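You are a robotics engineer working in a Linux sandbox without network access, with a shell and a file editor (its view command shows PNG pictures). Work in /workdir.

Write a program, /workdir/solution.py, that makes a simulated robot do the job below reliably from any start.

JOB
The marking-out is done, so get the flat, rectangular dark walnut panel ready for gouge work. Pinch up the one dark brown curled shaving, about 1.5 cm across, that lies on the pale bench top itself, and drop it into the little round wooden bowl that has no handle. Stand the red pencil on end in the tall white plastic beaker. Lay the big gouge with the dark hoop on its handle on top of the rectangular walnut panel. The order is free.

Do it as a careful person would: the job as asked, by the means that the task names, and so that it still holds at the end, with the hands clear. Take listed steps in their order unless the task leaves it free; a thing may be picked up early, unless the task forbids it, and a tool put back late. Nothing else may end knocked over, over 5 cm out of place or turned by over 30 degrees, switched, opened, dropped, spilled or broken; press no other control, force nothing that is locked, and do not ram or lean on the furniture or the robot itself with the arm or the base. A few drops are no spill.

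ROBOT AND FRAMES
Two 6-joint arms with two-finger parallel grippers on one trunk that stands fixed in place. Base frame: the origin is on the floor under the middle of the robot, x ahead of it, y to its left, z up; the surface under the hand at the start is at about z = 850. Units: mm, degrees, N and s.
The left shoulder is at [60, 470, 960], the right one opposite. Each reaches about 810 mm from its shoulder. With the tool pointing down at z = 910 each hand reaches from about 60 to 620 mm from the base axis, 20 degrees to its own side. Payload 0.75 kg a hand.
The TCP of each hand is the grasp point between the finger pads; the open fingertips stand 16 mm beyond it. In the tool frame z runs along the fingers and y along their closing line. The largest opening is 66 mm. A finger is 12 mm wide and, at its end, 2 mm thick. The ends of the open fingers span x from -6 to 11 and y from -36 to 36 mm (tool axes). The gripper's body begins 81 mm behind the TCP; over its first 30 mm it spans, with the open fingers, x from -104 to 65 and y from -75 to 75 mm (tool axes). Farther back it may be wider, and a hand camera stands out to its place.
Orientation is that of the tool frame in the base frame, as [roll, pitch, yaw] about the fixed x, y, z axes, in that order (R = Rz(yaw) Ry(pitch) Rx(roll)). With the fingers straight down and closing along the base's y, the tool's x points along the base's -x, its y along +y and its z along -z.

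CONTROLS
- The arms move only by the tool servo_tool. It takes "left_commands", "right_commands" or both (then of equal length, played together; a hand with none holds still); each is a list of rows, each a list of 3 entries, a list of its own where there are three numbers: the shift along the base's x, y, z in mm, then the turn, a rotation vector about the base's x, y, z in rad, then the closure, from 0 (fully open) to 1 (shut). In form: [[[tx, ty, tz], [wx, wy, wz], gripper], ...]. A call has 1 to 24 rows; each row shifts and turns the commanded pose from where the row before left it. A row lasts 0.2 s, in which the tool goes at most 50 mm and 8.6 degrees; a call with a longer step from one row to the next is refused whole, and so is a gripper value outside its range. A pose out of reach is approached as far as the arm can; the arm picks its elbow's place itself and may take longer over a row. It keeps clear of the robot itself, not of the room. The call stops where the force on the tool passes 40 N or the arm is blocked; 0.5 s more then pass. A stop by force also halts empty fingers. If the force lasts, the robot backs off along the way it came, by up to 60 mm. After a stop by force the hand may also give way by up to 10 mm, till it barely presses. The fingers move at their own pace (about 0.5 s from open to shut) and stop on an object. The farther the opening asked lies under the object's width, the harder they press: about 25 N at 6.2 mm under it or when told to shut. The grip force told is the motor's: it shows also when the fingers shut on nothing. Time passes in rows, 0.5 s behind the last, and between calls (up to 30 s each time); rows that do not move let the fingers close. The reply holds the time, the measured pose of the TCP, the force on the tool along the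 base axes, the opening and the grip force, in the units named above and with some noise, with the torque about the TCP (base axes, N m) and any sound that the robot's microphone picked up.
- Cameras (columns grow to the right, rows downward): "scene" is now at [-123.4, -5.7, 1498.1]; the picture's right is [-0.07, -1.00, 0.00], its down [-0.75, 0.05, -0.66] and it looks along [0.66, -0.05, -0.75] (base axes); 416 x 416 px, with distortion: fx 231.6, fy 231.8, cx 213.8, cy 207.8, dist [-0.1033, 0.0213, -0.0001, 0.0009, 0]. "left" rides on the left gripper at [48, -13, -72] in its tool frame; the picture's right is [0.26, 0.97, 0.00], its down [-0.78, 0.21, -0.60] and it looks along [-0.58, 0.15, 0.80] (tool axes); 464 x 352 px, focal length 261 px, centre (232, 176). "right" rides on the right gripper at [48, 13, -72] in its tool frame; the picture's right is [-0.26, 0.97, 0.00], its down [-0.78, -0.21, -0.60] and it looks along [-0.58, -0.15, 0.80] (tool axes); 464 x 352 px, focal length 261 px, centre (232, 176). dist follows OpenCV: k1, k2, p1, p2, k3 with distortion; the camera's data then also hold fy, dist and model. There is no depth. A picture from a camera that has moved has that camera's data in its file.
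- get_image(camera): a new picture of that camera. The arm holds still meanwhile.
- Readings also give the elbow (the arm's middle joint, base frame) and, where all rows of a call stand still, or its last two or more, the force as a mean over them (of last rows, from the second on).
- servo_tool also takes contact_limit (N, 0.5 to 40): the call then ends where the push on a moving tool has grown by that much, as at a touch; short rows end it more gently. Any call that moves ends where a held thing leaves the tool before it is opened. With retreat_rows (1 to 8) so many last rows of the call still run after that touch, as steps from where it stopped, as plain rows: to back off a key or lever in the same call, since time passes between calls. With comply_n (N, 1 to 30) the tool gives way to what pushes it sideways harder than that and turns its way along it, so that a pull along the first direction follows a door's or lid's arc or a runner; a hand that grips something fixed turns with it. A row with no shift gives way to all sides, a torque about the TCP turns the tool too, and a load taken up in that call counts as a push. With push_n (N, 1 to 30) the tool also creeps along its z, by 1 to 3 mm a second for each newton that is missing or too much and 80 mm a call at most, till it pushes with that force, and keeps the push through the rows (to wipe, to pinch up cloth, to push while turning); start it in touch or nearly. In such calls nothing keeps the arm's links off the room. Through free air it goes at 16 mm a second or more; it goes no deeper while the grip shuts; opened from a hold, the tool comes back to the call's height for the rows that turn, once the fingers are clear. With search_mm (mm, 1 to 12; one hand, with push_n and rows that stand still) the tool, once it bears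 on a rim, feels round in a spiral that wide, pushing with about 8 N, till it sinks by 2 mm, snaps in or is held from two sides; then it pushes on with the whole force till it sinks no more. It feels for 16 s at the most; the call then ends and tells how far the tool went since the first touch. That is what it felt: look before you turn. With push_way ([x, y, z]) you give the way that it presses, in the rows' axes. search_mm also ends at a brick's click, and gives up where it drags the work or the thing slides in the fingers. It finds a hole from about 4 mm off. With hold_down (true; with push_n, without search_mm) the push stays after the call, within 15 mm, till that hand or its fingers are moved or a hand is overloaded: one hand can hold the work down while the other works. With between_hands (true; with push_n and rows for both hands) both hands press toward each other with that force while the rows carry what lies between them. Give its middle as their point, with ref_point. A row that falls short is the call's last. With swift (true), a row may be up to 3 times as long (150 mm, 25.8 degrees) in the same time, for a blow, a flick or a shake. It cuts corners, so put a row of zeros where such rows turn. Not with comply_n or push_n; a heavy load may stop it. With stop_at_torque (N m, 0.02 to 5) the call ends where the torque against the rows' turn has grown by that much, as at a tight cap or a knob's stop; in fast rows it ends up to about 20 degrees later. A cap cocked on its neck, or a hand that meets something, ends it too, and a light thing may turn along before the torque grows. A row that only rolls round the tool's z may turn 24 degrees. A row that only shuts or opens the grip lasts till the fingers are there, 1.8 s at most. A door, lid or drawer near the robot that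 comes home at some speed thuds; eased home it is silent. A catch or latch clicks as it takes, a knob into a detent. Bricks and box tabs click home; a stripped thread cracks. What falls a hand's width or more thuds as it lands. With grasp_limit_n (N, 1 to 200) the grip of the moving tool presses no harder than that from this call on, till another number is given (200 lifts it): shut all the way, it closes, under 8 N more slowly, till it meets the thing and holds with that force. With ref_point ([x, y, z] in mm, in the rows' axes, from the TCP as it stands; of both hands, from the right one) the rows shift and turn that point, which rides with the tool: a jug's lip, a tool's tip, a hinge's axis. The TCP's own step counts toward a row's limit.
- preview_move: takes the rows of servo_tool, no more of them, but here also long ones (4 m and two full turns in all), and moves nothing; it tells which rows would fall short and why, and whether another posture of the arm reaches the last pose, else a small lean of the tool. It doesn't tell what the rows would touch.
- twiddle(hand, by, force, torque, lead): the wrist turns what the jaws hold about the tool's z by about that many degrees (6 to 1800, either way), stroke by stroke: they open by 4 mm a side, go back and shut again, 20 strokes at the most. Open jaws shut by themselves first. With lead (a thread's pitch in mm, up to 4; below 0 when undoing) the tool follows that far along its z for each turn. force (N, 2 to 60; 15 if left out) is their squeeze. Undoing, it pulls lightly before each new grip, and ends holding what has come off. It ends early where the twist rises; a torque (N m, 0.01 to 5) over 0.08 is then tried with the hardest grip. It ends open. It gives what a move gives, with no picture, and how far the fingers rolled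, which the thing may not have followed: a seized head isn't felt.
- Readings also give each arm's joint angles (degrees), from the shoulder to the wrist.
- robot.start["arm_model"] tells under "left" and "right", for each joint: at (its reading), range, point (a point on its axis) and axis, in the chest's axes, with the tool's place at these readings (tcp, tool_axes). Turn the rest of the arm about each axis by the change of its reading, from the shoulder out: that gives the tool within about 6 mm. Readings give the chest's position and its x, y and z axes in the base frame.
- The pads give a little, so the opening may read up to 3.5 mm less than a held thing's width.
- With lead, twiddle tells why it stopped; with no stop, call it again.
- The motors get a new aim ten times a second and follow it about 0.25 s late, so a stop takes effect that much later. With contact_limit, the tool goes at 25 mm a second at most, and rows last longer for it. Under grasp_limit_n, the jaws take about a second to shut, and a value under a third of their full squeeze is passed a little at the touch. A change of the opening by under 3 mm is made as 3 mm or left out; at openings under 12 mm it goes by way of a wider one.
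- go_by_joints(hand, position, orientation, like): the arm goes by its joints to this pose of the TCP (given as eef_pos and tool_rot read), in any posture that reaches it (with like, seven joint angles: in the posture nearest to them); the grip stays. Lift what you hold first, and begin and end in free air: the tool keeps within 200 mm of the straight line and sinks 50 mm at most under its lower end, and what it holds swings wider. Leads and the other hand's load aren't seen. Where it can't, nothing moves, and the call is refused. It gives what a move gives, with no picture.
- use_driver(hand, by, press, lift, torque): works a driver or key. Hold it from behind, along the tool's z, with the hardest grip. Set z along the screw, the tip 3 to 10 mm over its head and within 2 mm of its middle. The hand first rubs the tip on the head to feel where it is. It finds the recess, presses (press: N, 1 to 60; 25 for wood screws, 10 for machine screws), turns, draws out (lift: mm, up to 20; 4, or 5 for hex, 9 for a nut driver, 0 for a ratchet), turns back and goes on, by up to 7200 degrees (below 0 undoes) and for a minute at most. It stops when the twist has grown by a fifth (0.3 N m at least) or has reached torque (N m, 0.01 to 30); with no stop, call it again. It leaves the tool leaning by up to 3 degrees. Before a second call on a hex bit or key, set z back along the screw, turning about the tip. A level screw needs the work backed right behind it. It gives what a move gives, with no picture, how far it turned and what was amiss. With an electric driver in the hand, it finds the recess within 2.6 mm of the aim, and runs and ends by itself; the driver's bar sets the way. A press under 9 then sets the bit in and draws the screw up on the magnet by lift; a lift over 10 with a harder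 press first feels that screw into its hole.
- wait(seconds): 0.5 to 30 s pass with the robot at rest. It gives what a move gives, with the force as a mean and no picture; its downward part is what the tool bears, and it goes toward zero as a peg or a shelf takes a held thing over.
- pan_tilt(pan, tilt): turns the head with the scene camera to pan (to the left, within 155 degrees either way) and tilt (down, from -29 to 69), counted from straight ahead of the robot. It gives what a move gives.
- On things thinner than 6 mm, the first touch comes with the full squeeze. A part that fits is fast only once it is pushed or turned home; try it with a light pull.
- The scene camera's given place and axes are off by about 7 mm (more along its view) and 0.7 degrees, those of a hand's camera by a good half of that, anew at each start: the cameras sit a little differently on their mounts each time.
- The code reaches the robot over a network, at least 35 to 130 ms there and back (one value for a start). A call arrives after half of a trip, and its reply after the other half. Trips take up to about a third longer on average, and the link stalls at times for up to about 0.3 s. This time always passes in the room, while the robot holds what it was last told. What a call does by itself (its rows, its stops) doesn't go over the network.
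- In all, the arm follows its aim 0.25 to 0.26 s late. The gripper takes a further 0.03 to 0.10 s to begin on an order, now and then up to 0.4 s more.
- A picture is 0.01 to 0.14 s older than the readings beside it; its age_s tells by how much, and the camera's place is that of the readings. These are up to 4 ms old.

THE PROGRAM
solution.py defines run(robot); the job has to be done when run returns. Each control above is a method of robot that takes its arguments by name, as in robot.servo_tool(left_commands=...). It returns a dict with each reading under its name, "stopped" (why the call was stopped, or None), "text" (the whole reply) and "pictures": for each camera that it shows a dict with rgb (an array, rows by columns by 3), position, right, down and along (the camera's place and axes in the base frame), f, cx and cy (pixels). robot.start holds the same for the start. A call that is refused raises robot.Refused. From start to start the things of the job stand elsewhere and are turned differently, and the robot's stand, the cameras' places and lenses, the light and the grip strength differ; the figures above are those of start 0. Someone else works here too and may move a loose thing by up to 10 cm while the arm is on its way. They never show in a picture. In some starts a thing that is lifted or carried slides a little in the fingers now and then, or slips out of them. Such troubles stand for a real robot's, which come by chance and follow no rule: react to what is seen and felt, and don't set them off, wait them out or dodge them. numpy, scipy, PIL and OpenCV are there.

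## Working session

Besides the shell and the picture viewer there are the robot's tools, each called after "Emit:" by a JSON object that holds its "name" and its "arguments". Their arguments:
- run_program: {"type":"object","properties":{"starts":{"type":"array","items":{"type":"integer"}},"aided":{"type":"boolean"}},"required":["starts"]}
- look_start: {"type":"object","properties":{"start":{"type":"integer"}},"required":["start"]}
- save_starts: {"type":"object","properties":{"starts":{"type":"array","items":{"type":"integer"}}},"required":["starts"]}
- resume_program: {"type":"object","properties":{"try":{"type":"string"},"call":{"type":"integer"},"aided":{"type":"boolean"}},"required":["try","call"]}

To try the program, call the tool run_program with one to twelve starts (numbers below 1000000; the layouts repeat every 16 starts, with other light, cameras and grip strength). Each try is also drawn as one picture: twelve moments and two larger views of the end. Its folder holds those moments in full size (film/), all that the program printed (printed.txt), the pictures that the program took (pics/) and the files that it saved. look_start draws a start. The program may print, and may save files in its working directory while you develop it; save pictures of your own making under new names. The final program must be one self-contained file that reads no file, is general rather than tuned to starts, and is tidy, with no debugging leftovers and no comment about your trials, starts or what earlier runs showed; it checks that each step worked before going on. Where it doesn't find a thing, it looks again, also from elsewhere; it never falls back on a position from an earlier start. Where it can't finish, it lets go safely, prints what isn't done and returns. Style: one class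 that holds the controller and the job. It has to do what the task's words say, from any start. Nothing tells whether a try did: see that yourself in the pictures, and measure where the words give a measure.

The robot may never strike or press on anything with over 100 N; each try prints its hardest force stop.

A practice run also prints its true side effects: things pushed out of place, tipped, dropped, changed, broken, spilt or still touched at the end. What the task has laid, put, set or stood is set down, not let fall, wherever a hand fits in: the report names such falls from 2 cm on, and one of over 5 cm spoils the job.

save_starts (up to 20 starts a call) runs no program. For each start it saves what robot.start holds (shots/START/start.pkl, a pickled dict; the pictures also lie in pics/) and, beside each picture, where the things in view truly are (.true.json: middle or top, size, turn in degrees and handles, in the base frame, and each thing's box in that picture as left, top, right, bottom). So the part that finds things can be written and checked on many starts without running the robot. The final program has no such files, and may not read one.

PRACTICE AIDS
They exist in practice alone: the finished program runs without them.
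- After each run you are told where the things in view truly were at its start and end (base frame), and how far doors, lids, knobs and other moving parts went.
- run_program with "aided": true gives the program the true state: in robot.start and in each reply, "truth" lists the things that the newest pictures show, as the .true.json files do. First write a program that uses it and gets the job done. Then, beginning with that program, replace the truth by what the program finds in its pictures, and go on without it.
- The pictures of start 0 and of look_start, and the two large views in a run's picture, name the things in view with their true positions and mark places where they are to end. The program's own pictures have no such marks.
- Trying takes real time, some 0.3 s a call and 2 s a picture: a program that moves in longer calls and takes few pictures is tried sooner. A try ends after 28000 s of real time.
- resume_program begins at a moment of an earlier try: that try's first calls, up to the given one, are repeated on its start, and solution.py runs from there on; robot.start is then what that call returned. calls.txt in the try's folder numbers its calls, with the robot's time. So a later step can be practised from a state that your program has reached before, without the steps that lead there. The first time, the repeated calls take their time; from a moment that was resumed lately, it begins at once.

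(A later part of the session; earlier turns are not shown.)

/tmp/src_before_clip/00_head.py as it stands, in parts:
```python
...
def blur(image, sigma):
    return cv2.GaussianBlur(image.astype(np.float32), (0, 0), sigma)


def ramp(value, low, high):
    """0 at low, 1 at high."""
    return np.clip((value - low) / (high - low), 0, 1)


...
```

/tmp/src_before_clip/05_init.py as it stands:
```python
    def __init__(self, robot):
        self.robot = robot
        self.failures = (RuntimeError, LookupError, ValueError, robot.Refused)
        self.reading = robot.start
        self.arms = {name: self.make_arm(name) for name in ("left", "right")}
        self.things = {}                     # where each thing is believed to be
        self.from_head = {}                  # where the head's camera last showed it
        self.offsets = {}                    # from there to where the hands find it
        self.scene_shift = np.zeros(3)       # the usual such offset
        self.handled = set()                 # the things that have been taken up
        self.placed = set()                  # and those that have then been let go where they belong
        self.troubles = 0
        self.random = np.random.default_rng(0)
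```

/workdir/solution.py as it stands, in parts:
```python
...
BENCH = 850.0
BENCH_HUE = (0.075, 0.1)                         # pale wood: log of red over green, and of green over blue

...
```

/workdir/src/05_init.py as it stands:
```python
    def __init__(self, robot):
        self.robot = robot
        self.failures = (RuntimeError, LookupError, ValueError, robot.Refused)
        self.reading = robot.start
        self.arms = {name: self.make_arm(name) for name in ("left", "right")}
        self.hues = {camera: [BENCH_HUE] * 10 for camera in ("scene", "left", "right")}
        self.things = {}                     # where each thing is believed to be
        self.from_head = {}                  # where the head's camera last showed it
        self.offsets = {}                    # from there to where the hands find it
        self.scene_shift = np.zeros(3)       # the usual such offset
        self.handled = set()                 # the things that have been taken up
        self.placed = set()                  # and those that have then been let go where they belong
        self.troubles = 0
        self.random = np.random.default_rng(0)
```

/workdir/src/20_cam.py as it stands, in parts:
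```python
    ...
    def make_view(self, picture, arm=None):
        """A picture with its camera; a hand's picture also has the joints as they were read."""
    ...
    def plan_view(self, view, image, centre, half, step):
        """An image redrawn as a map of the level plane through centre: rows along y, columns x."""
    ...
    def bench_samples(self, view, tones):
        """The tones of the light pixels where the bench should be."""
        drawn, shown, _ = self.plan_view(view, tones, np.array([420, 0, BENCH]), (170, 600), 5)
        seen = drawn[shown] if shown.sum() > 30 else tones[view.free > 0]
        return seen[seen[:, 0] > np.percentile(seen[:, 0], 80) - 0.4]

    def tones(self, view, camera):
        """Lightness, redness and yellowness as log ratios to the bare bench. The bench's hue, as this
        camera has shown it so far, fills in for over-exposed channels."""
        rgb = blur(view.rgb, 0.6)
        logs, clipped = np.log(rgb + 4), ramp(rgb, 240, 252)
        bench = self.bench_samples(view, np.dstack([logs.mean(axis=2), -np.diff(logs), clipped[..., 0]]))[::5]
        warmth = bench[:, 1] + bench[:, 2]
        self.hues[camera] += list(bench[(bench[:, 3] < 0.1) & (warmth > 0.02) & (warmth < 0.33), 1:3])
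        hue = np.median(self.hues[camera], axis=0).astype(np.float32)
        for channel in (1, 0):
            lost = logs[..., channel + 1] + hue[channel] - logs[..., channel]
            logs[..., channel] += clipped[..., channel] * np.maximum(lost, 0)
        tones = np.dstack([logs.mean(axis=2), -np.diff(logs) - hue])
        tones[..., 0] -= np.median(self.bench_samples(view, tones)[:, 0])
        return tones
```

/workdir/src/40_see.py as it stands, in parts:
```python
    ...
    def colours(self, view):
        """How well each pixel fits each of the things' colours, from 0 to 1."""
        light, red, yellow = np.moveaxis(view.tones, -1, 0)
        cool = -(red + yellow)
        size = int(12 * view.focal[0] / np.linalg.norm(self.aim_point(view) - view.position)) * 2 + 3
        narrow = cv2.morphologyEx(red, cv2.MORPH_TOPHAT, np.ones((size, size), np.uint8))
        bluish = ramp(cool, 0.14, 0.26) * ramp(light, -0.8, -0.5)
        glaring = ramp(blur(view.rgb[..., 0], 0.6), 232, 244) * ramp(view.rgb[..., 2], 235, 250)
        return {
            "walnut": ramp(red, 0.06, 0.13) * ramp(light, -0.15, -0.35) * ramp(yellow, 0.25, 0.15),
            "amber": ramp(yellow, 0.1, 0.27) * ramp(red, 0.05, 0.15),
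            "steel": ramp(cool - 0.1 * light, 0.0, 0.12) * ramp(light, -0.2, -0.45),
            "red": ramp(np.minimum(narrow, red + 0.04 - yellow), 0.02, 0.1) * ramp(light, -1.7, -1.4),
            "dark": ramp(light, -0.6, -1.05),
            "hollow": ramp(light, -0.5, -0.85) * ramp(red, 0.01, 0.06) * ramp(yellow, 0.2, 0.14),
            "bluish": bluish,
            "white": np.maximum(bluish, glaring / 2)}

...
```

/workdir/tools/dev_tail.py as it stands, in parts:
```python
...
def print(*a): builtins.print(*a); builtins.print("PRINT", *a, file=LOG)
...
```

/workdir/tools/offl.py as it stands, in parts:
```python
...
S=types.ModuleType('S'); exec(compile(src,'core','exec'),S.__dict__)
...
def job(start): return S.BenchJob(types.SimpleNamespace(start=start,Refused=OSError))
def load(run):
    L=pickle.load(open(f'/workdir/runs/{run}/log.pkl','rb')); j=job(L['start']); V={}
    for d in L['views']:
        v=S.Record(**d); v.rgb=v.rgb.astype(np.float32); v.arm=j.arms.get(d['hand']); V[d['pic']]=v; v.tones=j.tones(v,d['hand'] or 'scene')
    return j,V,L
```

View /workdir/viz/m.png

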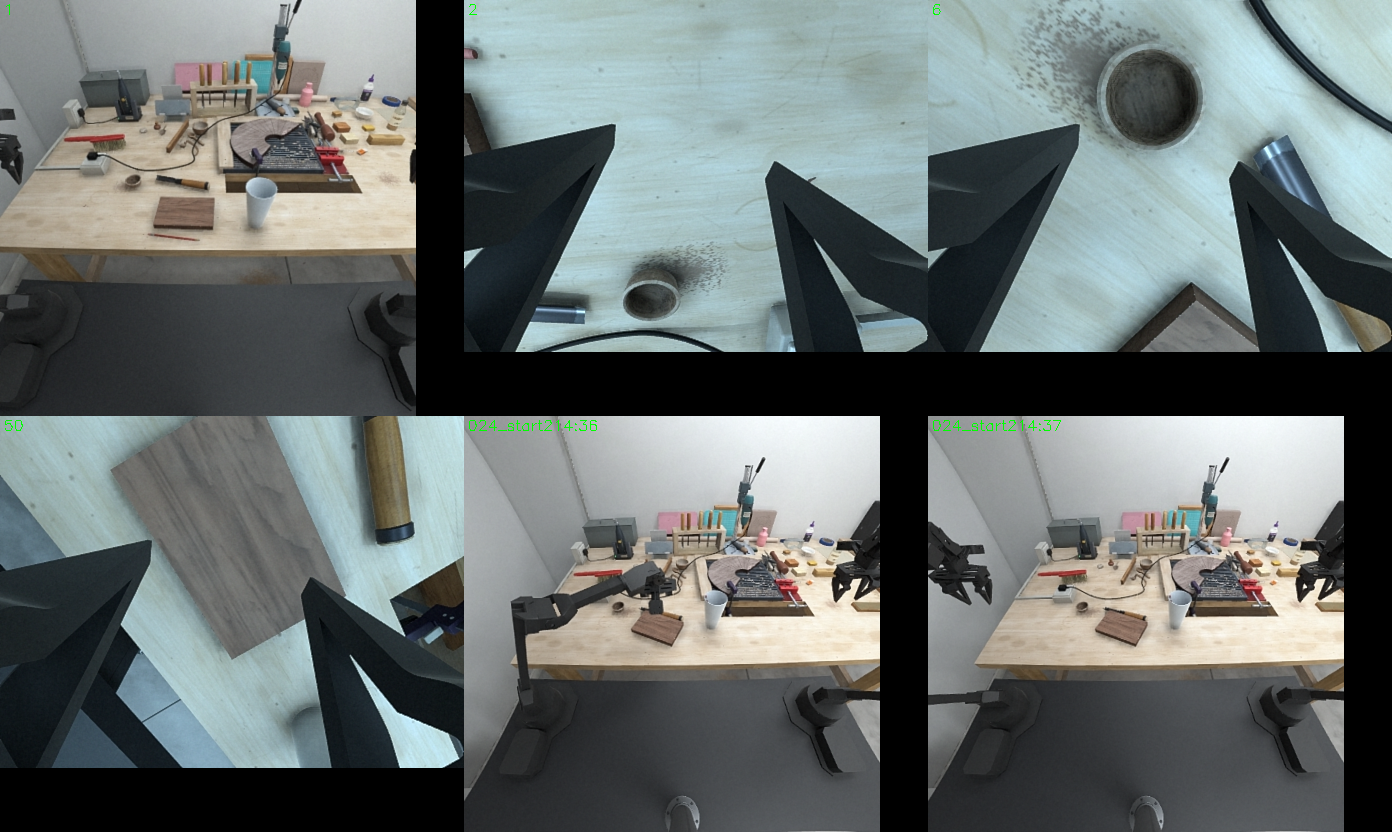

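```bash
cd /workdir && cat tools/offl.py tools/t_gain.py tools/t_hue.py tools/t_inside.py; ls shots | wc -l; ls runs | wc -l; ls runs/*/log.pkl | wc -l
```

```text
import sys, glob, pickle, time, types, numpy as np, cv2
np.set_printoptions(precision=1,suppress=True,linewidth=200)
src=''.join(open(f).read() for f in sorted(glob.glob('/workdir/src/[0-8]*.py')))
S=types.ModuleType('S'); exec(compile(src,'core','exec'),S.__dict__)
S.BenchJob.dbg=lambda s,t:None
def job(start): return S.BenchJob(types.SimpleNamespace(start=start,Refused=OSError))
def load(run):
    L=pickle.load(open(f'/workdir/runs/{run}/log.pkl','rb')); j=job(L['start']); V={}
    for d in L['views']:
        v=S.Record(**d); v.rgb=v.rgb.astype(np.float32); v.arm=j.arms.get(d['hand']); V[d['pic']]=v; v.tones=j.tones(v,d['hand'] or 'scene')
    return j,V,L
# t_gain.py srcdir gains runs...
import sys,glob,pickle,types,re,os,numpy as np,cv2
np.set_printoptions(precision=2,suppress=True,linewidth=200)
src=''.join(open(f).read() for f in sorted(glob.glob(sys.argv[1]+'/[0-8]*.py')))
S=types.ModuleType('S'); exec(compile(src,'core','exec'),S.__dict__); S.BenchJob.dbg=lambda s,t:None
gains=eval(sys.argv[2]); out=[]
for d in [d for p in sys.argv[3:] for d in sorted(glob.glob('runs/'+p))]:
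    L=pickle.load(open(d+'/log.pkl','rb')); j=S.BenchJob(types.SimpleNamespace(start=L['start'],Refused=OSError)); V={v['pic']:v for v in L['views']}
    want={}
    for l in open(d+'/log.txt'):
        m=re.match(r'\[\d+ p(\d+) t\d+\]   (hand|head) (\w+) \(.*place=\(\[(.*?)\]\), yaw=\((.*?)\)',l)
        if not m or ('NOT' in l and '208' not in d): continue
        p,name=int(m.group(1)),m.group(3); place=np.array(eval('['+m.group(4)+']'),float)
        if m.group(2)=='head' and p!=1: continue
        if 'NOT' in l:
            if p>33: continue
            place=np.array([311,-223,850.])
        want.setdefault(p,[]).append((m.group(2),name,place))
    for g in gains:
        j=S.BenchJob(types.SimpleNamespace(start=L['start'],Refused=OSError))
        for p in V:
            if p>max(want): break
            v=S.Record(**V[p]); v.arm=j.arms.get(v.hand); v.rgb=v.rgb.astype(np.float32)
            if g!=1:
                dr,sh,_=j.plan_view(v,v.rgb,np.array([420,0,850.]),(170,600),5); lev=np.percentile(dr[sh][:,1],65) if sh.sum()>30 else 190
                v.rgb=np.clip(v.rgb*np.float32(g/lev),0,255).round()
            v.tones=j.tones(v,v.hand or 'scene')
            j.things={k:S.Record(**t) for k,t in v.things.items()}
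            for cam,name,place in want.get(p,[]):
                if name=='shaving':
                    f=[t for t in j.locate_shavings(v) if np.linalg.norm((t.place-place)[:2])<15]; f=f[0] if f else None; fit=f.fit if f else 0
                else:
                    f=j.locate(v,name,place,130,place[2],least_seen=0.25); fit=j.dbg_found.fit/max(j.dbg_found.seen,0.01)
                out.append((d[5:],p,cam,name,g,fit,np.linalg.norm((f.place-place)[:2]) if f else np.nan))
pickle.dump(out,open('viz/gain_%s.pkl'%os.path.basename(sys.argv[1]),'wb'))
for cam in ('hand','head'):
  for name in ('shaving','bowl','beaker','pencil','gouge','panel'):
    for g in gains:
        r=[o for o in out if o[2:5]==(cam,name,g)]
        if not r: continue
        fit=np.array([o[5] for o in r]); e=np.array([o[6] for o in r]); bad=[(o[0][-3:],o[1],round(o[6],1)) for o in r if not o[6]<4]
        print(cam,name,g,len(r),'fit',np.percentile(fit,[0,10,50]),'err',np.nanpercentile(e,[50,90]) if np.isfinite(e).any() else '','bad',len(bad),[(a,b,float(c)) for a,b,c in bad[:5]])
import sys; sys.path.insert(0,'tools')
from offl import *
for run in sys.argv[1:]:
    j,V,L=load(run)
    for cam in ('left','right',None):
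        o=[]
        for p,v in V.items():
            if v.hand!=cam or p>40: continue
            rgb=S.blur(v.rgb,0.6); logs=np.log(rgb+4)
            b=j.bench_samples(v,np.dstack([logs.mean(axis=2),-np.diff(logs),rgb[...,0]]))
            ok=b[:,3]<242
            h=np.median(b[ok,1:3],axis=0)*100 if ok.any() else [0,0]
            o.append('%d%%:%.0f,%.0f'%(ok.mean()*100,*h))
        print(run,cam,' '.join(o))
import sys; sys.path.insert(0,'tools')
from offl import *
import re
crops=[]
for d in [d for p in sys.argv[2:] for d in sorted(glob.glob('runs/'+p))]:
    for g in eval(sys.argv[1]):
        j,V,L=load(d[5:]); j=job(L['start']); out=[]; j.dbg=lambda t: out.append(t)
        lines=[(int(m.group(1)),m.group(2)) for m in (re.match(r'\[\d+ p(\d+) t\d+\]   (streak|beaker red)',l) for l in open(d+'/log.txt')) if m]
        found={(int(m.group(1)),m.group(2)):np.array(eval('['+m.group(3)+']'),float) for m in (re.match(r'\[\d+ p(\d+) t\d+\]   hand (bowl|beaker) \(fit.*place=\(\[(.*?)\]\)',l) for l in open(d+'/log.txt')) if m}
        for q,w in V.items():
            if g!=1:
                dr,sh,_=j.plan_view(w,w.rgb,np.array([420,0,850.]),(170,600),5); w.rgb=np.clip(w.rgb*np.float32(g/(np.percentile(dr[sh][:,1],65) if sh.sum()>30 else 190)),0,255).round()
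            w.tones=j.tones(w,w.hand or 'scene')
        o=[]
        for p,k in lines:
            n='bowl' if k=='streak' else 'beaker'; j.things={n:S.Record(place=found[p,n],yaw=0)}
            r=(j.shows_shaving_in_bowl if n=='bowl' else j.shows_pencil_in_beaker)(V[p]); o.append('p%d %s%s'%(p,out[-1].split(None,1)[1].replace('red ',''),'+' if r else '-'))
        print(d[5:],g,' '.join(o))
76
85
66
```

```bash
cd /workdir && cat > tools/t_cast.py <<'EOF'
import sys; sys.path.insert(0,'tools')
from offl import *
rows=[]
for d in sorted(glob.glob('shots/*/start.pkl'),key=lambda s:int(s.split('/')[1])):
    st=pickle.load(open(d,'rb')); j=job(st)
    for cam in ('scene','left','right'):
        v=j.make_view(st['pictures'][cam], j.arms.get(cam))
        rgb=S.blur(v.rgb,0.6); logs=np.log(rgb+4)
        dr,sh,_=j.plan_view(v,np.dstack([logs.mean(axis=2),-np.diff(logs),rgb.max(axis=2)]),np.array([420,0,850.]),(170,600),5)
        b=j.bench_samples(v,np.dstack([logs.mean(axis=2),-np.diff(logs),rgb.max(axis=2)]))
        ok=b[:,3]<242
        h=np.median(b[ok,1:3],axis=0) if ok.any() else [np.nan]*2
        rows.append((int(d.split('/')[1]),cam,sh.sum(),ok.mean(),h[0],h[1],np.median(b[:,3])))
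for cam in ('scene','left','right'):
    r=np.array([x[:1]+x[2:] for x in rows if x[1]==cam],float)
    np.set_printoptions(precision=2,suppress=True)
    for k,n in ((1,'n'),(2,'unclipped'),(3,'r/g'),(4,'g/b'),(5,'level')): print(cam,n,np.nanpercentile(r[:,k],[0,2,10,50,90,98,100]))
    w=r[:,3]+r[:,4]; print(cam,'warmth',np.nanpercentile(w,[0,2,10,50,90,98,100]), 'lowest',r[np.argsort(w)[:4],0],'highest',r[np.argsort(-w)[:4],0])
EOF
python tools/t_cast.py; python tools/t_hue.py 024_start215 024_start208 | cut -c1-330
```

```text
scene n [16325.  16507.  16627.5 16629.  16629.  16629.  16629. ]
scene unclipped [0.46 0.58 0.74 0.99 1.   1.   1.  ]
scene r/g [0.   0.03 0.04 0.07 0.11 0.12 0.12]
scene g/b [0.05 0.06 0.08 0.1  0.13 0.14 0.16]
scene level [179.67 181.9  189.45 205.32 220.61 233.31 244.51]
scene warmth [0.06 0.1  0.13 0.18 0.23 0.26 0.27] lowest [73.  9. 30. 72.] highest [46. 62. 33. 59.]
left n [4059.  4066.5 4079.  6895.  7387.  7415.  7429. ]
left unclipped [0.16 0.63 0.84 1.   1.   1.   1.  ]
left r/g [-0.17  0.02  0.05  0.08  0.11  0.17  0.21]
left g/b [-0.05  0.06  0.08  0.11  0.14  0.16  0.18]
left level [160.61 167.28 180.1  195.88 224.23 237.16 253.6 ]
left warmth [-0.22  0.1   0.13  0.19  0.25  0.32  0.38] lowest [49.  1. 63. 10.] highest [13. 68. 16. 71.]
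right n [4026.  4047.  4052.5 4081.5 4111.  4168.5 7318. ]
right unclipped [0.08 0.09 0.17 0.84 1.   1.   1.  ]
right r/g [-0.02 -0.    0.03  0.06  0.1   0.11  0.16]
right g/b [0.01 0.02 0.06 0.09 0.12 0.15 0.16]
right level [202.58 210.31 214.99 234.04 253.88 254.21 254.39]
right warmth [0.   0.04 0.09 0.16 0.21 0.25 0.32] lowest [61. 63. 58. 45.] highest [68. 29. 50. 31.]
024_start215 left 100%:-14,-1 100%:-14,-1 100%:-14,-1 100%:-15,-2 100%:-15,-1 100%:-14,-1 100%:-14,-1 100%:-15,-1 100%:-15,-1 100%:-14,-1 100%:-14,-1 100%:-14,-1 100%:-15,-2 100%:-16,-2 100%:-14,-1 100%:-14,-1 100%:-14,-1 100%:-14,-1 100%:-14,-1 100%:-14,-1 100%:-14,-0 100%:-15,-2 100%:-15,-1
024_start215 right 55%:8,11 100%:8,11 96%:7,11 82%:7,11 100%:7,10 92%:8,11 100%:7,10 100%:7,10 100%:7,10 71%:8,11 86%:9,12 90%:9,12 100%:8,11 85%:7,11 100%:8,11
024_start215 None 100%:5,10 100%:5,10
024_start208 left 100%:0,6 100%:0,6 100%:0,6 96%:-0,5 100%:0,5 100%:0,6 100%:0,6 100%:1,6 100%:0,5 100%:0,5 100%:0,5 100%:0,5 100%:0,5 100%:0,5 100%:0,5 100%:0,5 100%:0,5 100%:0,5 100%:0,5
024_start208 right 7%:7,10 7%:7,11 4%:3,7 3%:1,2 10%:-6,-3 18%:6,11
024_start208 None 84%:7,10 84%:7,10 84%:7,10 84%:7,10 84%:7,10 84%:7,10 84%:7,10 84%:7,10 84%:7,10 84%:7,10 84%:7,10 84%:7,10 83%:7,10 82%:7,10 83%:7,10
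```

Emit:
{"name": "save_starts", "arguments": {"starts": [300,301,302,303,304,305,306,307,308,309,310,311,312,313,314,315,316,317,318,319]}}

```text
shots/300: start.pkl, pics/000_scene.true.json, pics/000_right.true.json, pics/000_left.true.json
shots/301: start.pkl, pics/000_scene.true.json, pics/000_right.true.json, pics/000_left.true.json
shots/302: start.pkl, pics/000_scene.true.json, pics/000_right.true.json, pics/000_left.true.json
shots/303: start.pkl, pics/000_scene.true.json, pics/000_right.true.json, pics/000_left.true.json
shots/304: start.pkl, pics/000_scene.true.json, pics/000_right.true.json, pics/000_left.true.json
shots/305: start.pkl, pics/000_scene.true.json, pics/000_right.true.json, pics/000_left.true.json
shots/306: start.pkl, pics/000_scene.true.json, pics/000_right.true.json, pics/000_left.true.json
shots/307: start.pkl, pics/000_scene.true.json, pics/000_right.true.json, pics/000_left.true.json
shots/308: start.pkl, pics/000_scene.true.json, pics/000_right.true.json, pics/000_left.true.json
shots/309: start.pkl, pics/000_scene.true.json, pics/000_right.true.json, pics/000_left.true.json
shots/310: start.pkl, pics/000_scene.true.json, pics/000_right.true.json, pics/000_left.true.json
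shots/311: start.pkl, pics/000_scene.true.json, pics/000_right.true.json, pics/000_left.true.json
shots/312: start.pkl, pics/000_scene.true.json, pics/000_right.true.json, pics/000_left.true.json
shots/313: start.pkl, pics/000_scene.true.json, pics/000_right.true.json, pics/000_left.true.json
shots/314: start.pkl, pics/000_scene.true.json, pics/000_right.true.json, pics/000_left.true.json
shots/315: start.pkl, pics/000_scene.true.json, pics/000_right.true.json, pics/000_left.true.json
shots/316: start.pkl, pics/000_scene.true.json, pics/000_right.true.json, pics/000_left.true.json
shots/317: start.pkl, pics/000_scene.true.json, pics/000_right.true.json, pics/000_left.true.json
shots/318: start.pkl, pics/000_scene.true.json, pics/000_right.true.json, pics/000_left.true.json
shots/319: start.pkl, pics/000_scene.true.json, pics/000_right.true.json, pics/000_left.true.json
```

```bash
cd /workdir && cp -r src src_v24 && python - <<'EOF'
p='src/20_cam.py'
s=open(p).read()
i=s.index('    def tones(self, view, camera):')
s=s[:i]+'''    def tones(self, view, camera):
        """Lightness, redness and yellowness as log ratios to the bare bench. The bench's hue, as this
        camera has shown it so far, fills in for over-exposed channels."""
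        rgb = blur(view.rgb, 0.6)
        logs, clipped = np.log(rgb + 4), ramp(rgb, 240, 252)
        bench = self.bench_samples(view, np.dstack([logs.mean(axis=2), -np.diff(logs), clipped.max(axis=2)]))
        whole = bench[:, 3] < 0.1
        if whole.any():
            self.hues[camera] += [np.median(bench[whole, 1:3], axis=0)] * int(50 * whole.mean() ** 2)
        red, yellow = np.median(self.hues[camera], axis=0)
        levels = logs - np.float32([red + yellow, yellow, 0])
        trusted = np.minimum((levels + clipped).min(axis=2), levels.max(axis=2))
        levels += clipped * np.maximum(trusted[..., None] - levels, 0)
        tones = np.dstack([levels.mean(axis=2), -np.diff(levels)])
        tones[..., 0] -= np.median(self.bench_samples(view, tones)[:, 0])
        return tones

'''
open(p,'w').write(s)
p='src/05_init.py'
s=open(p).read()
s=s.replace('[BENCH_HUE] * 10','[BENCH_HUE]')
open(p,'w').write(s)
p='src/40_see.py'
s=open(p).read()
s=s.replace('''ramp(blur(view.rgb[..., 0], 0.6), 232, 244) * ramp(view.rgb[..., 2], 235, 250)''','''ramp(blur(view.rgb, 0.6).min(axis=2), 233, 247)''')
open(p,'w').write(s)
# casts in the regression tool
p='tools/t_gain.py'
s=open(p).read()
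s=s.replace("""            if g!=1:
""","""            if g!=1:
                g0=g; g=g0[0]; v.rgb=v.rgb*np.float32([g0[1],1,g0[2]])
""").replace("""255).round()
""","""255).round(); g=g0
""")
open(p,'w').write(s)
EOF
time python tools/t_gain.py src '[1,(200,0.78,1.12),(260,0.8,1.12),(215,1.16,0.9),(270,1,1)]' '023_start20[0-38]' | cut -c1-200
```

```text
hand shaving 1 15 fit [1. 1. 1.] err [0.03 0.05] bad 0 []
hand shaving (200, 0.78, 1.12) 15 fit [1. 1. 1.] err [0.03 0.05] bad 0 []
hand shaving (260, 0.8, 1.12) 15 fit [1. 1. 1.] err [0.04 0.13] bad 0 []
hand shaving (215, 1.16, 0.9) 15 fit [0.68 1.   1.  ] err [0.04 0.06] bad 0 []
hand shaving (270, 1, 1) 15 fit [0.57 0.75 1.  ] err [0.05 0.1 ] bad 0 []
hand bowl 1 23 fit [0.5  0.65 0.76] err [0. 0.] bad 0 []
hand bowl (200, 0.78, 1.12) 23 fit [0.42 0.53 0.69] err [0. 0.] bad 0 []
hand bowl (260, 0.8, 1.12) 23 fit [0.41 0.53 0.73] err [0. 0.] bad 0 []
hand bowl (215, 1.16, 0.9) 23 fit [0.   0.   0.77] err [0. 0.] bad 4 [('200', 12, nan), ('200', 13, nan), ('200', 14, nan), ('200', 15, nan)]
hand bowl (270, 1, 1) 23 fit [0.   0.   0.08] err [0. 0.] bad 12 [('200', 12, nan), ('200', 13, nan), ('200', 14, nan), ('200', 15, nan), ('203', 6, nan)]
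hand beaker 1 24 fit [0.36 0.41 0.55] err [1.   3.49] bad 3 [('208', 17, 4.1), ('208', 27, 8.1), ('208', 29, 4.1)]
hand beaker (200, 0.78, 1.12) 24 fit [-0.  0.  0.] err [0.   1.04] bad 14 [('208', 17, nan), ('208', 19, nan), ('208', 20, nan), ('208', 21, nan), ('208', 22, nan)]
hand beaker (260, 0.8, 1.12) 24 fit [0.   0.   0.13] err [ 3.61 42.32] bad 19 [('200', 20, nan), ('200', 29, nan), ('201', 19, nan), ('202', 25, nan), ('203', 19, nan)]
hand beaker (215, 1.16, 0.9) 24 fit [-0.  0.  0.] err [1.41 2.12] bad 18 [('200', 20, nan), ('202', 19, nan), ('202', 25, nan), ('203', 19, nan), ('203', 28, nan)]
hand beaker (270, 1, 1) 24 fit [0.09 0.23 0.41] err [1.71 5.  ] bad 6 [('203', 34, nan), ('208', 17, 5.1), ('208', 22, 4.1), ('208', 27, 19.3), ('208', 29, 5.4)]
hand pencil 1 18 fit [0.51 0.77 0.91] err [0. 0.] bad 0 []
hand pencil (200, 0.78, 1.12) 18 fit [0.51 0.77 0.9 ] err [0. 0.] bad 0 []
hand pencil (260, 0.8, 1.12) 18 fit [0.51 0.78 0.91] err [0.   1.65] bad 1 [('201', 25, 4.1)]
hand pencil (215, 1.16, 0.9) 18 fit [0.52 0.7  0.88] err [0. 1.] bad 1 [('202', 22, 112.4)]
hand pencil (270, 1, 1) 18 fit [0.48 0.72 0.9 ] err [0.   1.66] bad 1 [('201', 25, 4.1)]
hand gouge 1 17 fit [0.67 0.75 0.8 ] err [0. 0.] bad 0 []
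hand gouge (200, 0.78, 1.12) 17 fit [0.68 0.76 0.81] err [0. 0.] bad 0 []
hand gouge (260, 0.8, 1.12) 17 fit [0.11 0.52 0.78] err [0. 1.] bad 2 [('201', 31, nan), ('201', 33, nan)]
hand gouge (215, 1.16, 0.9) 17 fit [0.52 0.6  0.78] err [0. 1.] bad 0 []
hand gouge (270, 1, 1) 17 fit [0.28 0.31 0.7 ] err [0. 1.] bad 0 []
hand panel 1 12 fit [0.4  0.41 0.45] err [0.   1.37] bad 0 []
hand panel (200, 0.78, 1.12) 12 fit [0.42 0.43 0.47] err [0.   1.37] bad 0 []
hand panel (260, 0.8, 1.12) 12 fit [0.   0.36 0.4 ] err [0. 1.] bad 1 [('201', 30, nan)]
hand panel (215, 1.16, 0.9) 12 fit [0.   0.   0.39] err [0.   1.52] bad 3 [('200', 30, nan), ('200', 35, nan), ('202', 26, nan)]
hand panel (270, 1, 1) 12 fit [-0.    0.    0.04] err [1.   2.56] bad 7 [('200', 30, nan), ('200', 35, nan), ('201', 30, nan), ('202', 26, nan), ('203', 35, nan)]
head bowl 1 5 fit [0.47 0.48 0.67] err [0. 0.] bad 0 []
head bowl (200, 0.78, 1.12) 5 fit [0.44 0.45 0.68] err [0. 0.] bad 0 []
head bowl (260, 0.8, 1.12) 5 fit [0.46 0.46 0.66] err [0. 0.] bad 0 []
head bowl (215, 1.16, 0.9) 5 fit [-0.51 -0.17  0.66] err [0.5 1. ] bad 1 [('203', 1, nan)]
head bowl (270, 1, 1) 5 fit [0.31 0.38 0.65] err [1.   1.41] bad 0 []
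head beaker 1 5 fit [0.34 0.38 0.56] err [0.   0.85] bad 0 []
head beaker (200, 0.78, 1.12) 5 fit [0.33 0.37 0.57] err [0. 0.] bad 0 []
head beaker (260, 0.8, 1.12) 5 fit [-0.06 -0.04  0.19] err [1. 1.] bad 4 [('200', 1, nan), ('201', 1, nan), ('203', 1, nan), ('208', 1, nan)]
head beaker (215, 1.16, 0.9) 5 fit [-1.   -0.68  0.25] err [1.   1.99] bad 2 [('203', 1, nan), ('208', 1, nan)]
head beaker (270, 1, 1) 5 fit [0.19 0.19 0.41] err [2.24 2.24] bad 2 [('200', 1, nan), ('201', 1, nan)]
head pencil 1 5 fit [0.68 0.69 0.74] err [0. 0.] bad 0 []
head pencil (200, 0.78, 1.12) 5 fit [0.68 0.69 0.74] err [0. 0.] bad 0 []
head pencil (260, 0.8, 1.12) 5 fit [0.67 0.68 0.75] err [0. 0.] bad 0 []
head pencil (215, 1.16, 0.9) 5 fit [0.63 0.65 0.77] err [1. 1.] bad 0 []
head pencil (270, 1, 1) 5 fit [0.72 0.74 0.78] err [1. 1.] bad 0 []
head gouge 1 5 fit [0.3  0.34 0.44] err [0. 0.] bad 0 []
head gouge (200, 0.78, 1.12) 5 fit [0.31 0.35 0.45] err [0. 0.] bad 0 []
head gouge (260, 0.8, 1.12) 5 fit [0.28 0.31 0.41] err [1.   1.25] bad 0 []
head gouge (215, 1.16, 0.9) 5 fit [-0.19 -0.01  0.4 ] err [1.21 1.41] bad 1 [('203', 1, nan)]
head gouge (270, 1, 1) 5 fit [0.24 0.29 0.4 ] err [1.   1.25] bad 0 []
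head panel 1 5 fit [0.81 0.81 0.85] err [0. 0.] bad 0 []
head panel (200, 0.78, 1.12) 5 fit [0.8  0.81 0.85] err [0. 1.] bad 0 []
head panel (260, 0.8, 1.12) 5 fit [0.78 0.78 0.83] err [0. 1.] bad 0 []
head panel (215, 1.16, 0.9) 5 fit [0.42 0.57 0.8 ] err [0.   7.71] bad 1 [('203', 1, 10.4)]
head panel (270, 1, 1) 5 fit [0.71 0.71 0.81] err [0.   2.87] bad 1 [('203', 1, 4.1)]
real	4m0.351s
user	3m58.963s
sys	0m1.100s
```

```bash
cd /workdir && python - <<'EOF'
p='src/20_cam.py'
s=open(p).read()
i=s.index('    def tones(self, view, camera):')
s=s[:i]+'''    def bench_hue(self, view, camera, logs, clipped):
        """The bench's hue as this camera has shown it so far. An over-exposed view only refines it."""
        bench = self.bench_samples(view, np.dstack([logs.mean(axis=2), -np.diff(logs), clipped.max(axis=2)]))
        usable, so_far = bench[:, 3] < 0.1, np.median(self.hues[camera] or [BENCH_HUE], axis=0)
        if usable.mean() < 0.7:
            usable &= abs((bench[:, 1:3] - so_far).sum(axis=1)) < 0.15
        self.hues[camera].append(np.median(bench[usable, 1:3], axis=0) if usable.mean() > 0.03 else so_far)
        return np.median(self.hues[camera], axis=0)

    def tones(self, view, camera):
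        """Lightness, redness and yellowness as log ratios to the bare bench.
        An over-exposed channel is filled in from the others."""
        rgb = blur(view.rgb, 0.6)
        logs, clipped = np.log(rgb + 4), ramp(rgb, 240, 252)
        red, yellow = self.bench_hue(view, camera, logs, clipped)
        levels = logs - np.float32([red + yellow, yellow, 0])
        trusted = np.minimum((levels + clipped).min(axis=2), levels.max(axis=2))
        levels += clipped * np.maximum(trusted[..., None] - levels, 0)
        tones = np.dstack([levels.mean(axis=2), -np.diff(levels)])
        tones[..., 0] -= np.median(self.bench_samples(view, tones)[:, 0])
        return tones

'''
open(p,'w').write(s)
p='src/05_init.py'
s=open(p).read()
s=s.replace('''{camera: [BENCH_HUE] for camera in ("scene", "left", "right")}''','''{"scene": [], "left": [], "right": []}    # the bench's, in each picture so far''')
open(p,'w').write(s)
EOF
(python tools/t_gain.py src '[1,(270,1,1),(170,0.78,1.12),(180,1.16,0.9)]' '023_start20[0-38]' | cut -c1-170 | grep -v 'bad 0' > viz/a.txt &  python tools/t_gain.py src_v24 '[1,(270,1,1)]' '023_start20[0-38]' | cut -c1-170 | grep -v 'bad 0' > viz/b.txt; wait); cat viz/a.txt; echo; cat viz/b.txt
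```

```text
hand beaker 1 24 fit [0.36 0.41 0.55] err [1.   3.49] bad 3 [('208', 17, 4.1), ('208', 27, 8.1), ('208', 29, 4.1)]
hand beaker (270, 1, 1) 24 fit [0.   0.26 0.4 ] err [1.83 5.09] bad 7 [('202', 19, nan), ('202', 25, nan), ('203', 34, 5.0), ('208', 17, 5.1), ('208', 22, 4.1)]
hand beaker (170, 0.78, 1.12) 24 fit [0. 0. 0.] err [0. 0.] bad 14 [('208', 17, nan), ('208', 19, nan), ('208', 20, nan), ('208', 21, nan), ('208', 22, nan)]
hand beaker (180, 1.16, 0.9) 24 fit [-0.  0.  0.] err [0. 0.] bad 14 [('208', 17, nan), ('208', 19, nan), ('208', 20, nan), ('208', 21, nan), ('208', 22, nan)]
hand pencil (270, 1, 1) 18 fit [0.46 0.71 0.88] err [0.   1.66] bad 1 [('201', 25, 4.1)]
hand panel (270, 1, 1) 12 fit [0.19 0.25 0.43] err [1.   1.41] bad 1 [('203', 46, nan)]
head bowl (180, 1.16, 0.9) 5 fit [-0.5  -0.11  0.66] err [0.5 1. ] bad 1 [('203', 1, nan)]
head beaker (270, 1, 1) 5 fit [0.21 0.21 0.44] err [1.   1.99] bad 2 [('200', 1, nan), ('201', 1, nan)]
head beaker (180, 1.16, 0.9) 5 fit [-1.   -0.48  0.44] err [0.71 1.41] bad 1 [('203', 1, nan)]
head gouge (180, 1.16, 0.9) 5 fit [-0.26 -0.05  0.42] err [1.   1.29] bad 1 [('203', 1, nan)]
head panel (180, 1.16, 0.9) 5 fit [0.13 0.39 0.84] err [0. 0.] bad 1 [('203', 1, nan)]

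hand beaker 1 24 fit [0.36 0.42 0.56] err [1.   1.99] bad 2 [('208', 17, 4.1), ('208', 29, 4.0)]
hand beaker (270, 1, 1) 24 fit [0.05 0.3  0.42] err [1.41 5.08] bad 6 [('202', 19, nan), ('203', 34, 5.0), ('208', 17, 5.1), ('208', 22, 4.1), ('208', 27, 19.3)]
hand pencil (270, 1, 1) 18 fit [0.43 0.7  0.91] err [0.   1.12] bad 1 [('201', 25, 4.1)]
hand panel (270, 1, 1) 12 fit [0.16 0.3  0.37] err [1.   1.41] bad 1 [('200', 35, nan)]
head beaker (270, 1, 1) 5 fit [0.21 0.21 0.44] err [0.   1.79] bad 2 [('200', 1, nan), ('201', 1, nan)]
```

```bash
cd /workdir && cat > tools/t_anchor.py <<'EOF'
import sys; sys.path.insert(0,'tools')
from offl import *
rows=[]
np.set_printoptions(precision=3,suppress=True)
for d in sorted(glob.glob('shots/*/start.pkl'),key=lambda s:int(s.split('/')[1])):
    st=pickle.load(open(d,'rb')); j=job(st)
    for cam in ('scene','left','right'):
        v=j.make_view(st['pictures'][cam], j.arms.get(cam))
        rgb=S.blur(v.rgb,0.6); logs=np.log(rgb+4)
        b=j.bench_samples(v,np.dstack([logs.mean(axis=2),-np.diff(logs),rgb.max(axis=2)]))
        ok=b[:,3]<242
        h=np.median(b[ok,1:3],axis=0) if ok.any() else [np.nan]*2
        soft=S.blur(v.rgb,3); l=np.log(soft+0.5); 
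        g=soft.mean(axis=2); m=(g>20)&(g<0.5*np.median(b[:,3]))
        a=np.median(-np.diff(l)[m],axis=0)
        rows.append((int(d.split('/')[1]),cam,ok.mean(),*h,*a))
for cam in ('scene','left','right'):
    r=np.array([x[:1]+x[2:] for x in rows if x[1]==cam],float); ok=r[:,1]>0.5
    d=r[ok,2:4]-r[ok,4:6]; print(cam,ok.sum(),'bench',np.median(r[ok,2:4],axis=0),r[ok,2:4].std(axis=0),'minus dark',np.median(d,axis=0),d.std(axis=0),d.min(axis=0),d.max(axis=0))
    w=r[:,2]+r[:,3]; o=np.argsort(w); print(r[np.r_[o[:2],o[-2:]]])
EOF
python tools/t_anchor.py
```

```text
scene 94 bench [0.073 0.104] [0.026 0.025] minus dark [0.096 0.128] [0.006 0.007] [0.081 0.109] [0.113 0.139]
[[ 73.      1.      0.001   0.054  -0.112  -0.084]
 [308.      0.879   0.029   0.038  -0.077  -0.097]
 [311.      0.683   0.085   0.21   -0.013   0.093]
 [318.      1.      0.141   0.16    0.058   0.046]]
left 94 bench [0.079 0.104] [0.039 0.028] minus dark [0.054 0.069] [0.012 0.01 ] [0.02  0.039] [0.135 0.111]
[[49.     1.    -0.17  -0.051 -0.305 -0.162]
 [ 1.     1.     0.021  0.072 -0.046 -0.008]
 [68.     0.875  0.181  0.151  0.148  0.097]
 [13.     0.857  0.208  0.176  0.187  0.128]]
right 59 bench [0.059 0.092] [0.025 0.025] minus dark [0.007 0.042] [0.013 0.012] [-0.022  0.015] [0.044 0.074]
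[[61.     1.    -0.009  0.011 -0.036 -0.046]
 [63.     1.    -0.02   0.052 -0.046 -0.006]
 [29.     0.1    0.101  0.151  0.099  0.125]
 [68.     0.265  0.161  0.156  0.15   0.106]]
```

```bash
cd /workdir && cat > tools/t_anchor2.py <<'EOF'
import sys; sys.path.insert(0,'tools')
from offl import *
np.set_printoptions(precision=3,suppress=True)
R={'hand':[], 'scene':[]}
for d in sorted(glob.glob('runs/02[34]_*')):
    L=pickle.load(open(d+'/log.pkl','rb')); j=job(L['start']); per={}
    for w in L['views'][:40:2]:
        v=S.Record(**w); v.rgb=v.rgb.astype(np.float32)
        rgb=S.blur(v.rgb,0.6); logs=np.log(rgb+4)
        b=j.bench_samples(v,np.dstack([logs.mean(axis=2),-np.diff(logs),rgb.max(axis=2)]))
        ok=b[:,3]<242
        low=S.blur(v.rgb[len(v.rgb)*2//3:],3).reshape(-1,3); g=low.mean(axis=1); m=g<np.percentile(g,40)
        a=np.median(-np.diff(np.log(low[m]+1)),axis=0)
        per.setdefault(w['hand'],[]).append((ok.mean(),*(np.median(b[ok,1:3],axis=0) if ok.mean()>.5 else [np.nan]*2),*a,np.median(g[m])))
    for c,r in per.items():
        r=np.array(r); h=np.nanmedian(r[:,1:3],axis=0)
        for x in r: R['hand' if c else 'scene'].append((*(h-x[3:5]),x[5],int(d[-3:])))
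for k,r in R.items():
    r=np.array(r); print(k,len(r)); print(np.nanpercentile(r[:,:3],[0,2,10,50,90,98,100],axis=0).T)
    for s in np.unique(r[:,3]): print(int(s),np.nanmedian(r[r[:,3]==s,:3],axis=0),end='; ')
    print()
EOF
python tools/t_anchor2.py 2>/dev/null
```

```text
hand 327
[[-0.017 -0.003  0.022  0.05   0.082  0.129  0.173]
 [-0.011  0.023  0.042  0.071  0.099  0.113  0.126]
 [ 0.688 23.214 26.639 34.523 42.054 48.509 52.894]]
200 [ 0.049  0.072 31.529]; 201 [ 0.06   0.076 34.15 ]; 202 [ 0.029  0.06  33.912]; 203 [ 0.055  0.079 30.149]; 204 [ 0.053  0.068 36.782]; 205 [ 0.029  0.055 32.568]; 206 [ 0.029  0.039 31.59 ]; 207 [ 0.055  0.08  37.951]; 208 [ 0.079  0.088 41.826]; 209 [ 0.053  0.073 36.267]; 210 [ 0.05   0.067 33.757]; 211 [ 0.05   0.067 37.152]; 212 [ 0.035  0.049 34.801]; 213 [ 0.026  0.066 38.743]; 214 [ 0.049  0.073 35.137]; 215 [ 0.124  0.11  34.673]; 216 [ 0.057  0.069 34.71 ]; 217 [ 0.04   0.069 33.979]; 218 [ 0.037  0.055 33.235]; 219 [ 0.063  0.081 34.986]; 220 [ 0.057  0.078 36.751]; 221 [ 0.05   0.063 34.368]; 222 [ 0.052  0.073 34.598]; 
scene 122
[[ 0.088  0.089  0.096  0.099  0.105  0.106  0.107]
 [ 0.13   0.131  0.133  0.138  0.142  0.143  0.144]
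 [35.309 35.478 37.585 42.775 44.93  46.982 47.226]]
200 [ 0.102  0.141 43.498]; 201 [ 0.104  0.141 41.916]; 202 [ 0.103  0.139 40.671]; 203 [ 0.097  0.134 38.548]; 204 [ 0.098  0.135 43.653]; 205 [ 0.101  0.143 37.569]; 206 [ 0.1    0.132 35.764]; 207 [ 0.098  0.136 39.594]; 208 [ 0.096  0.136 44.356]; 209 [ 0.104  0.139 42.454]; 210 [ 0.096  0.135 35.409]; 211 [ 0.104  0.141 44.033]; 212 [ 0.106  0.143 39.61 ]; 213 [ 0.096  0.139 44.618]; 214 [ 0.102  0.141 44.843]; 215 [ 0.106  0.138 39.967]; 216 [ 0.102  0.138 46.811]; 217 [ 0.096  0.142 42.691]; 218 [ 0.089  0.133 38.467]; 219 [ 0.096  0.138 44.209]; 220 [ 0.101  0.138 46.734]; 221 [ 0.096  0.13  42.782]; 222 [ 0.106  0.143 43.134]; 
```

```bash
cd /workdir && python - <<'EOF'
p='src/20_cam.py'
s=open(p).read()
i=s.index('    def bench_hue(');k=s.index('    def tones(')
s=s[:i]+'''    def bench_hue(self, view, camera, logs, clipped):
        """The bench's hue as this camera has shown it so far. The robot's own dark grey, low in the
        picture, tells the colour cast well enough to sort the bench from other light things."""
        low = blur(view.rgb[2 * len(view.rgb) // 3:], 3).reshape(-1, 3)
        grey = low[low.sum(axis=1) <= np.percentile(low.sum(axis=1), 40)]
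        expected = np.median(-np.diff(np.log(grey + 4)), axis=0) + BENCH_HUE
        bench = self.bench_samples(view, np.dstack([logs.mean(axis=2), -np.diff(logs), clipped.max(axis=2)]))
        usable = (bench[:, 3] < 0.1) & (abs((bench[:, 1:3] - expected).sum(axis=1)) < 0.15)
        self.hues[camera].append(np.median(bench[usable, 1:3], axis=0) if usable.mean() > 0.03 else expected)
        return np.median(self.hues[camera], axis=0)

'''+s[k:]
open(p,'w').write(s)
p='src/00_head.py'
s=open(p).read()
s=s.replace('''BENCH_HUE = (0.075, 0.1)                         # pale wood: log of red over green, and of green over blue''','''BENCH_HUE = (0.065, 0.09)                        # logs of red over green and of green over blue''')
open(p,'w').write(s)
EOF
cat > tools/t_hue2.py <<'EOF'
import sys; sys.path.insert(0,'tools')
from offl import *
np.set_printoptions(precision=2,suppress=True)
for d in [d for p in sys.argv[1:] for d in sorted(glob.glob('runs/'+p))]:
    j,V,L=load(d[5:]); print(d[5:],*['%s %s %s'%(c,np.array(h[0])*100//1,np.median(h,axis=0)*100//1) for c,h in j.hues.items()])
EOF
(python tools/t_gain.py src '[1,(270,1,1),(170,0.78,1.12),(190,1.16,0.9)]' '023_start20[0-3]' | cut -c1-170 | grep -v 'bad 0' > viz/a.txt &  python tools/t_hue2.py 024_start215 024_start208 023_start208 023_start203 > viz/b.txt; wait); cat viz/a.txt; echo; cat viz/b.txt
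```

```text
hand beaker (270, 1, 1) 10 fit [0.3  0.38 0.44] err [1.71 4.52] bad 2 [('202', 25, 4.5), ('203', 34, 5.0)]
hand pencil (270, 1, 1) 18 fit [0.46 0.72 0.89] err [0. 1.] bad 1 [('201', 25, 4.1)]
head beaker (270, 1, 1) 4 fit [0.22 0.23 0.34] err [1.91 7.3 ] bad 1 [('201', 1, 9.2)]

024_start215 scene [ 4. 10.] [ 4. 10.] left [-15.  -2.] [-15.  -2.] right [ 8. 11.] [ 7. 10.]
024_start208 scene [7. 9.] [7. 9.] left [0. 5.] [0. 5.] right [ 7. 10.] [ 8. 12.]
023_start208 scene [7. 9.] [7. 9.] left [0. 5.] [0. 5.] right [ 7. 10.] [ 8. 12.]
023_start203 scene [ 8. 13.] [ 8. 13.] left [ 6. 10.] [ 6. 10.] right [ 7. 10.] [7. 9.]
```

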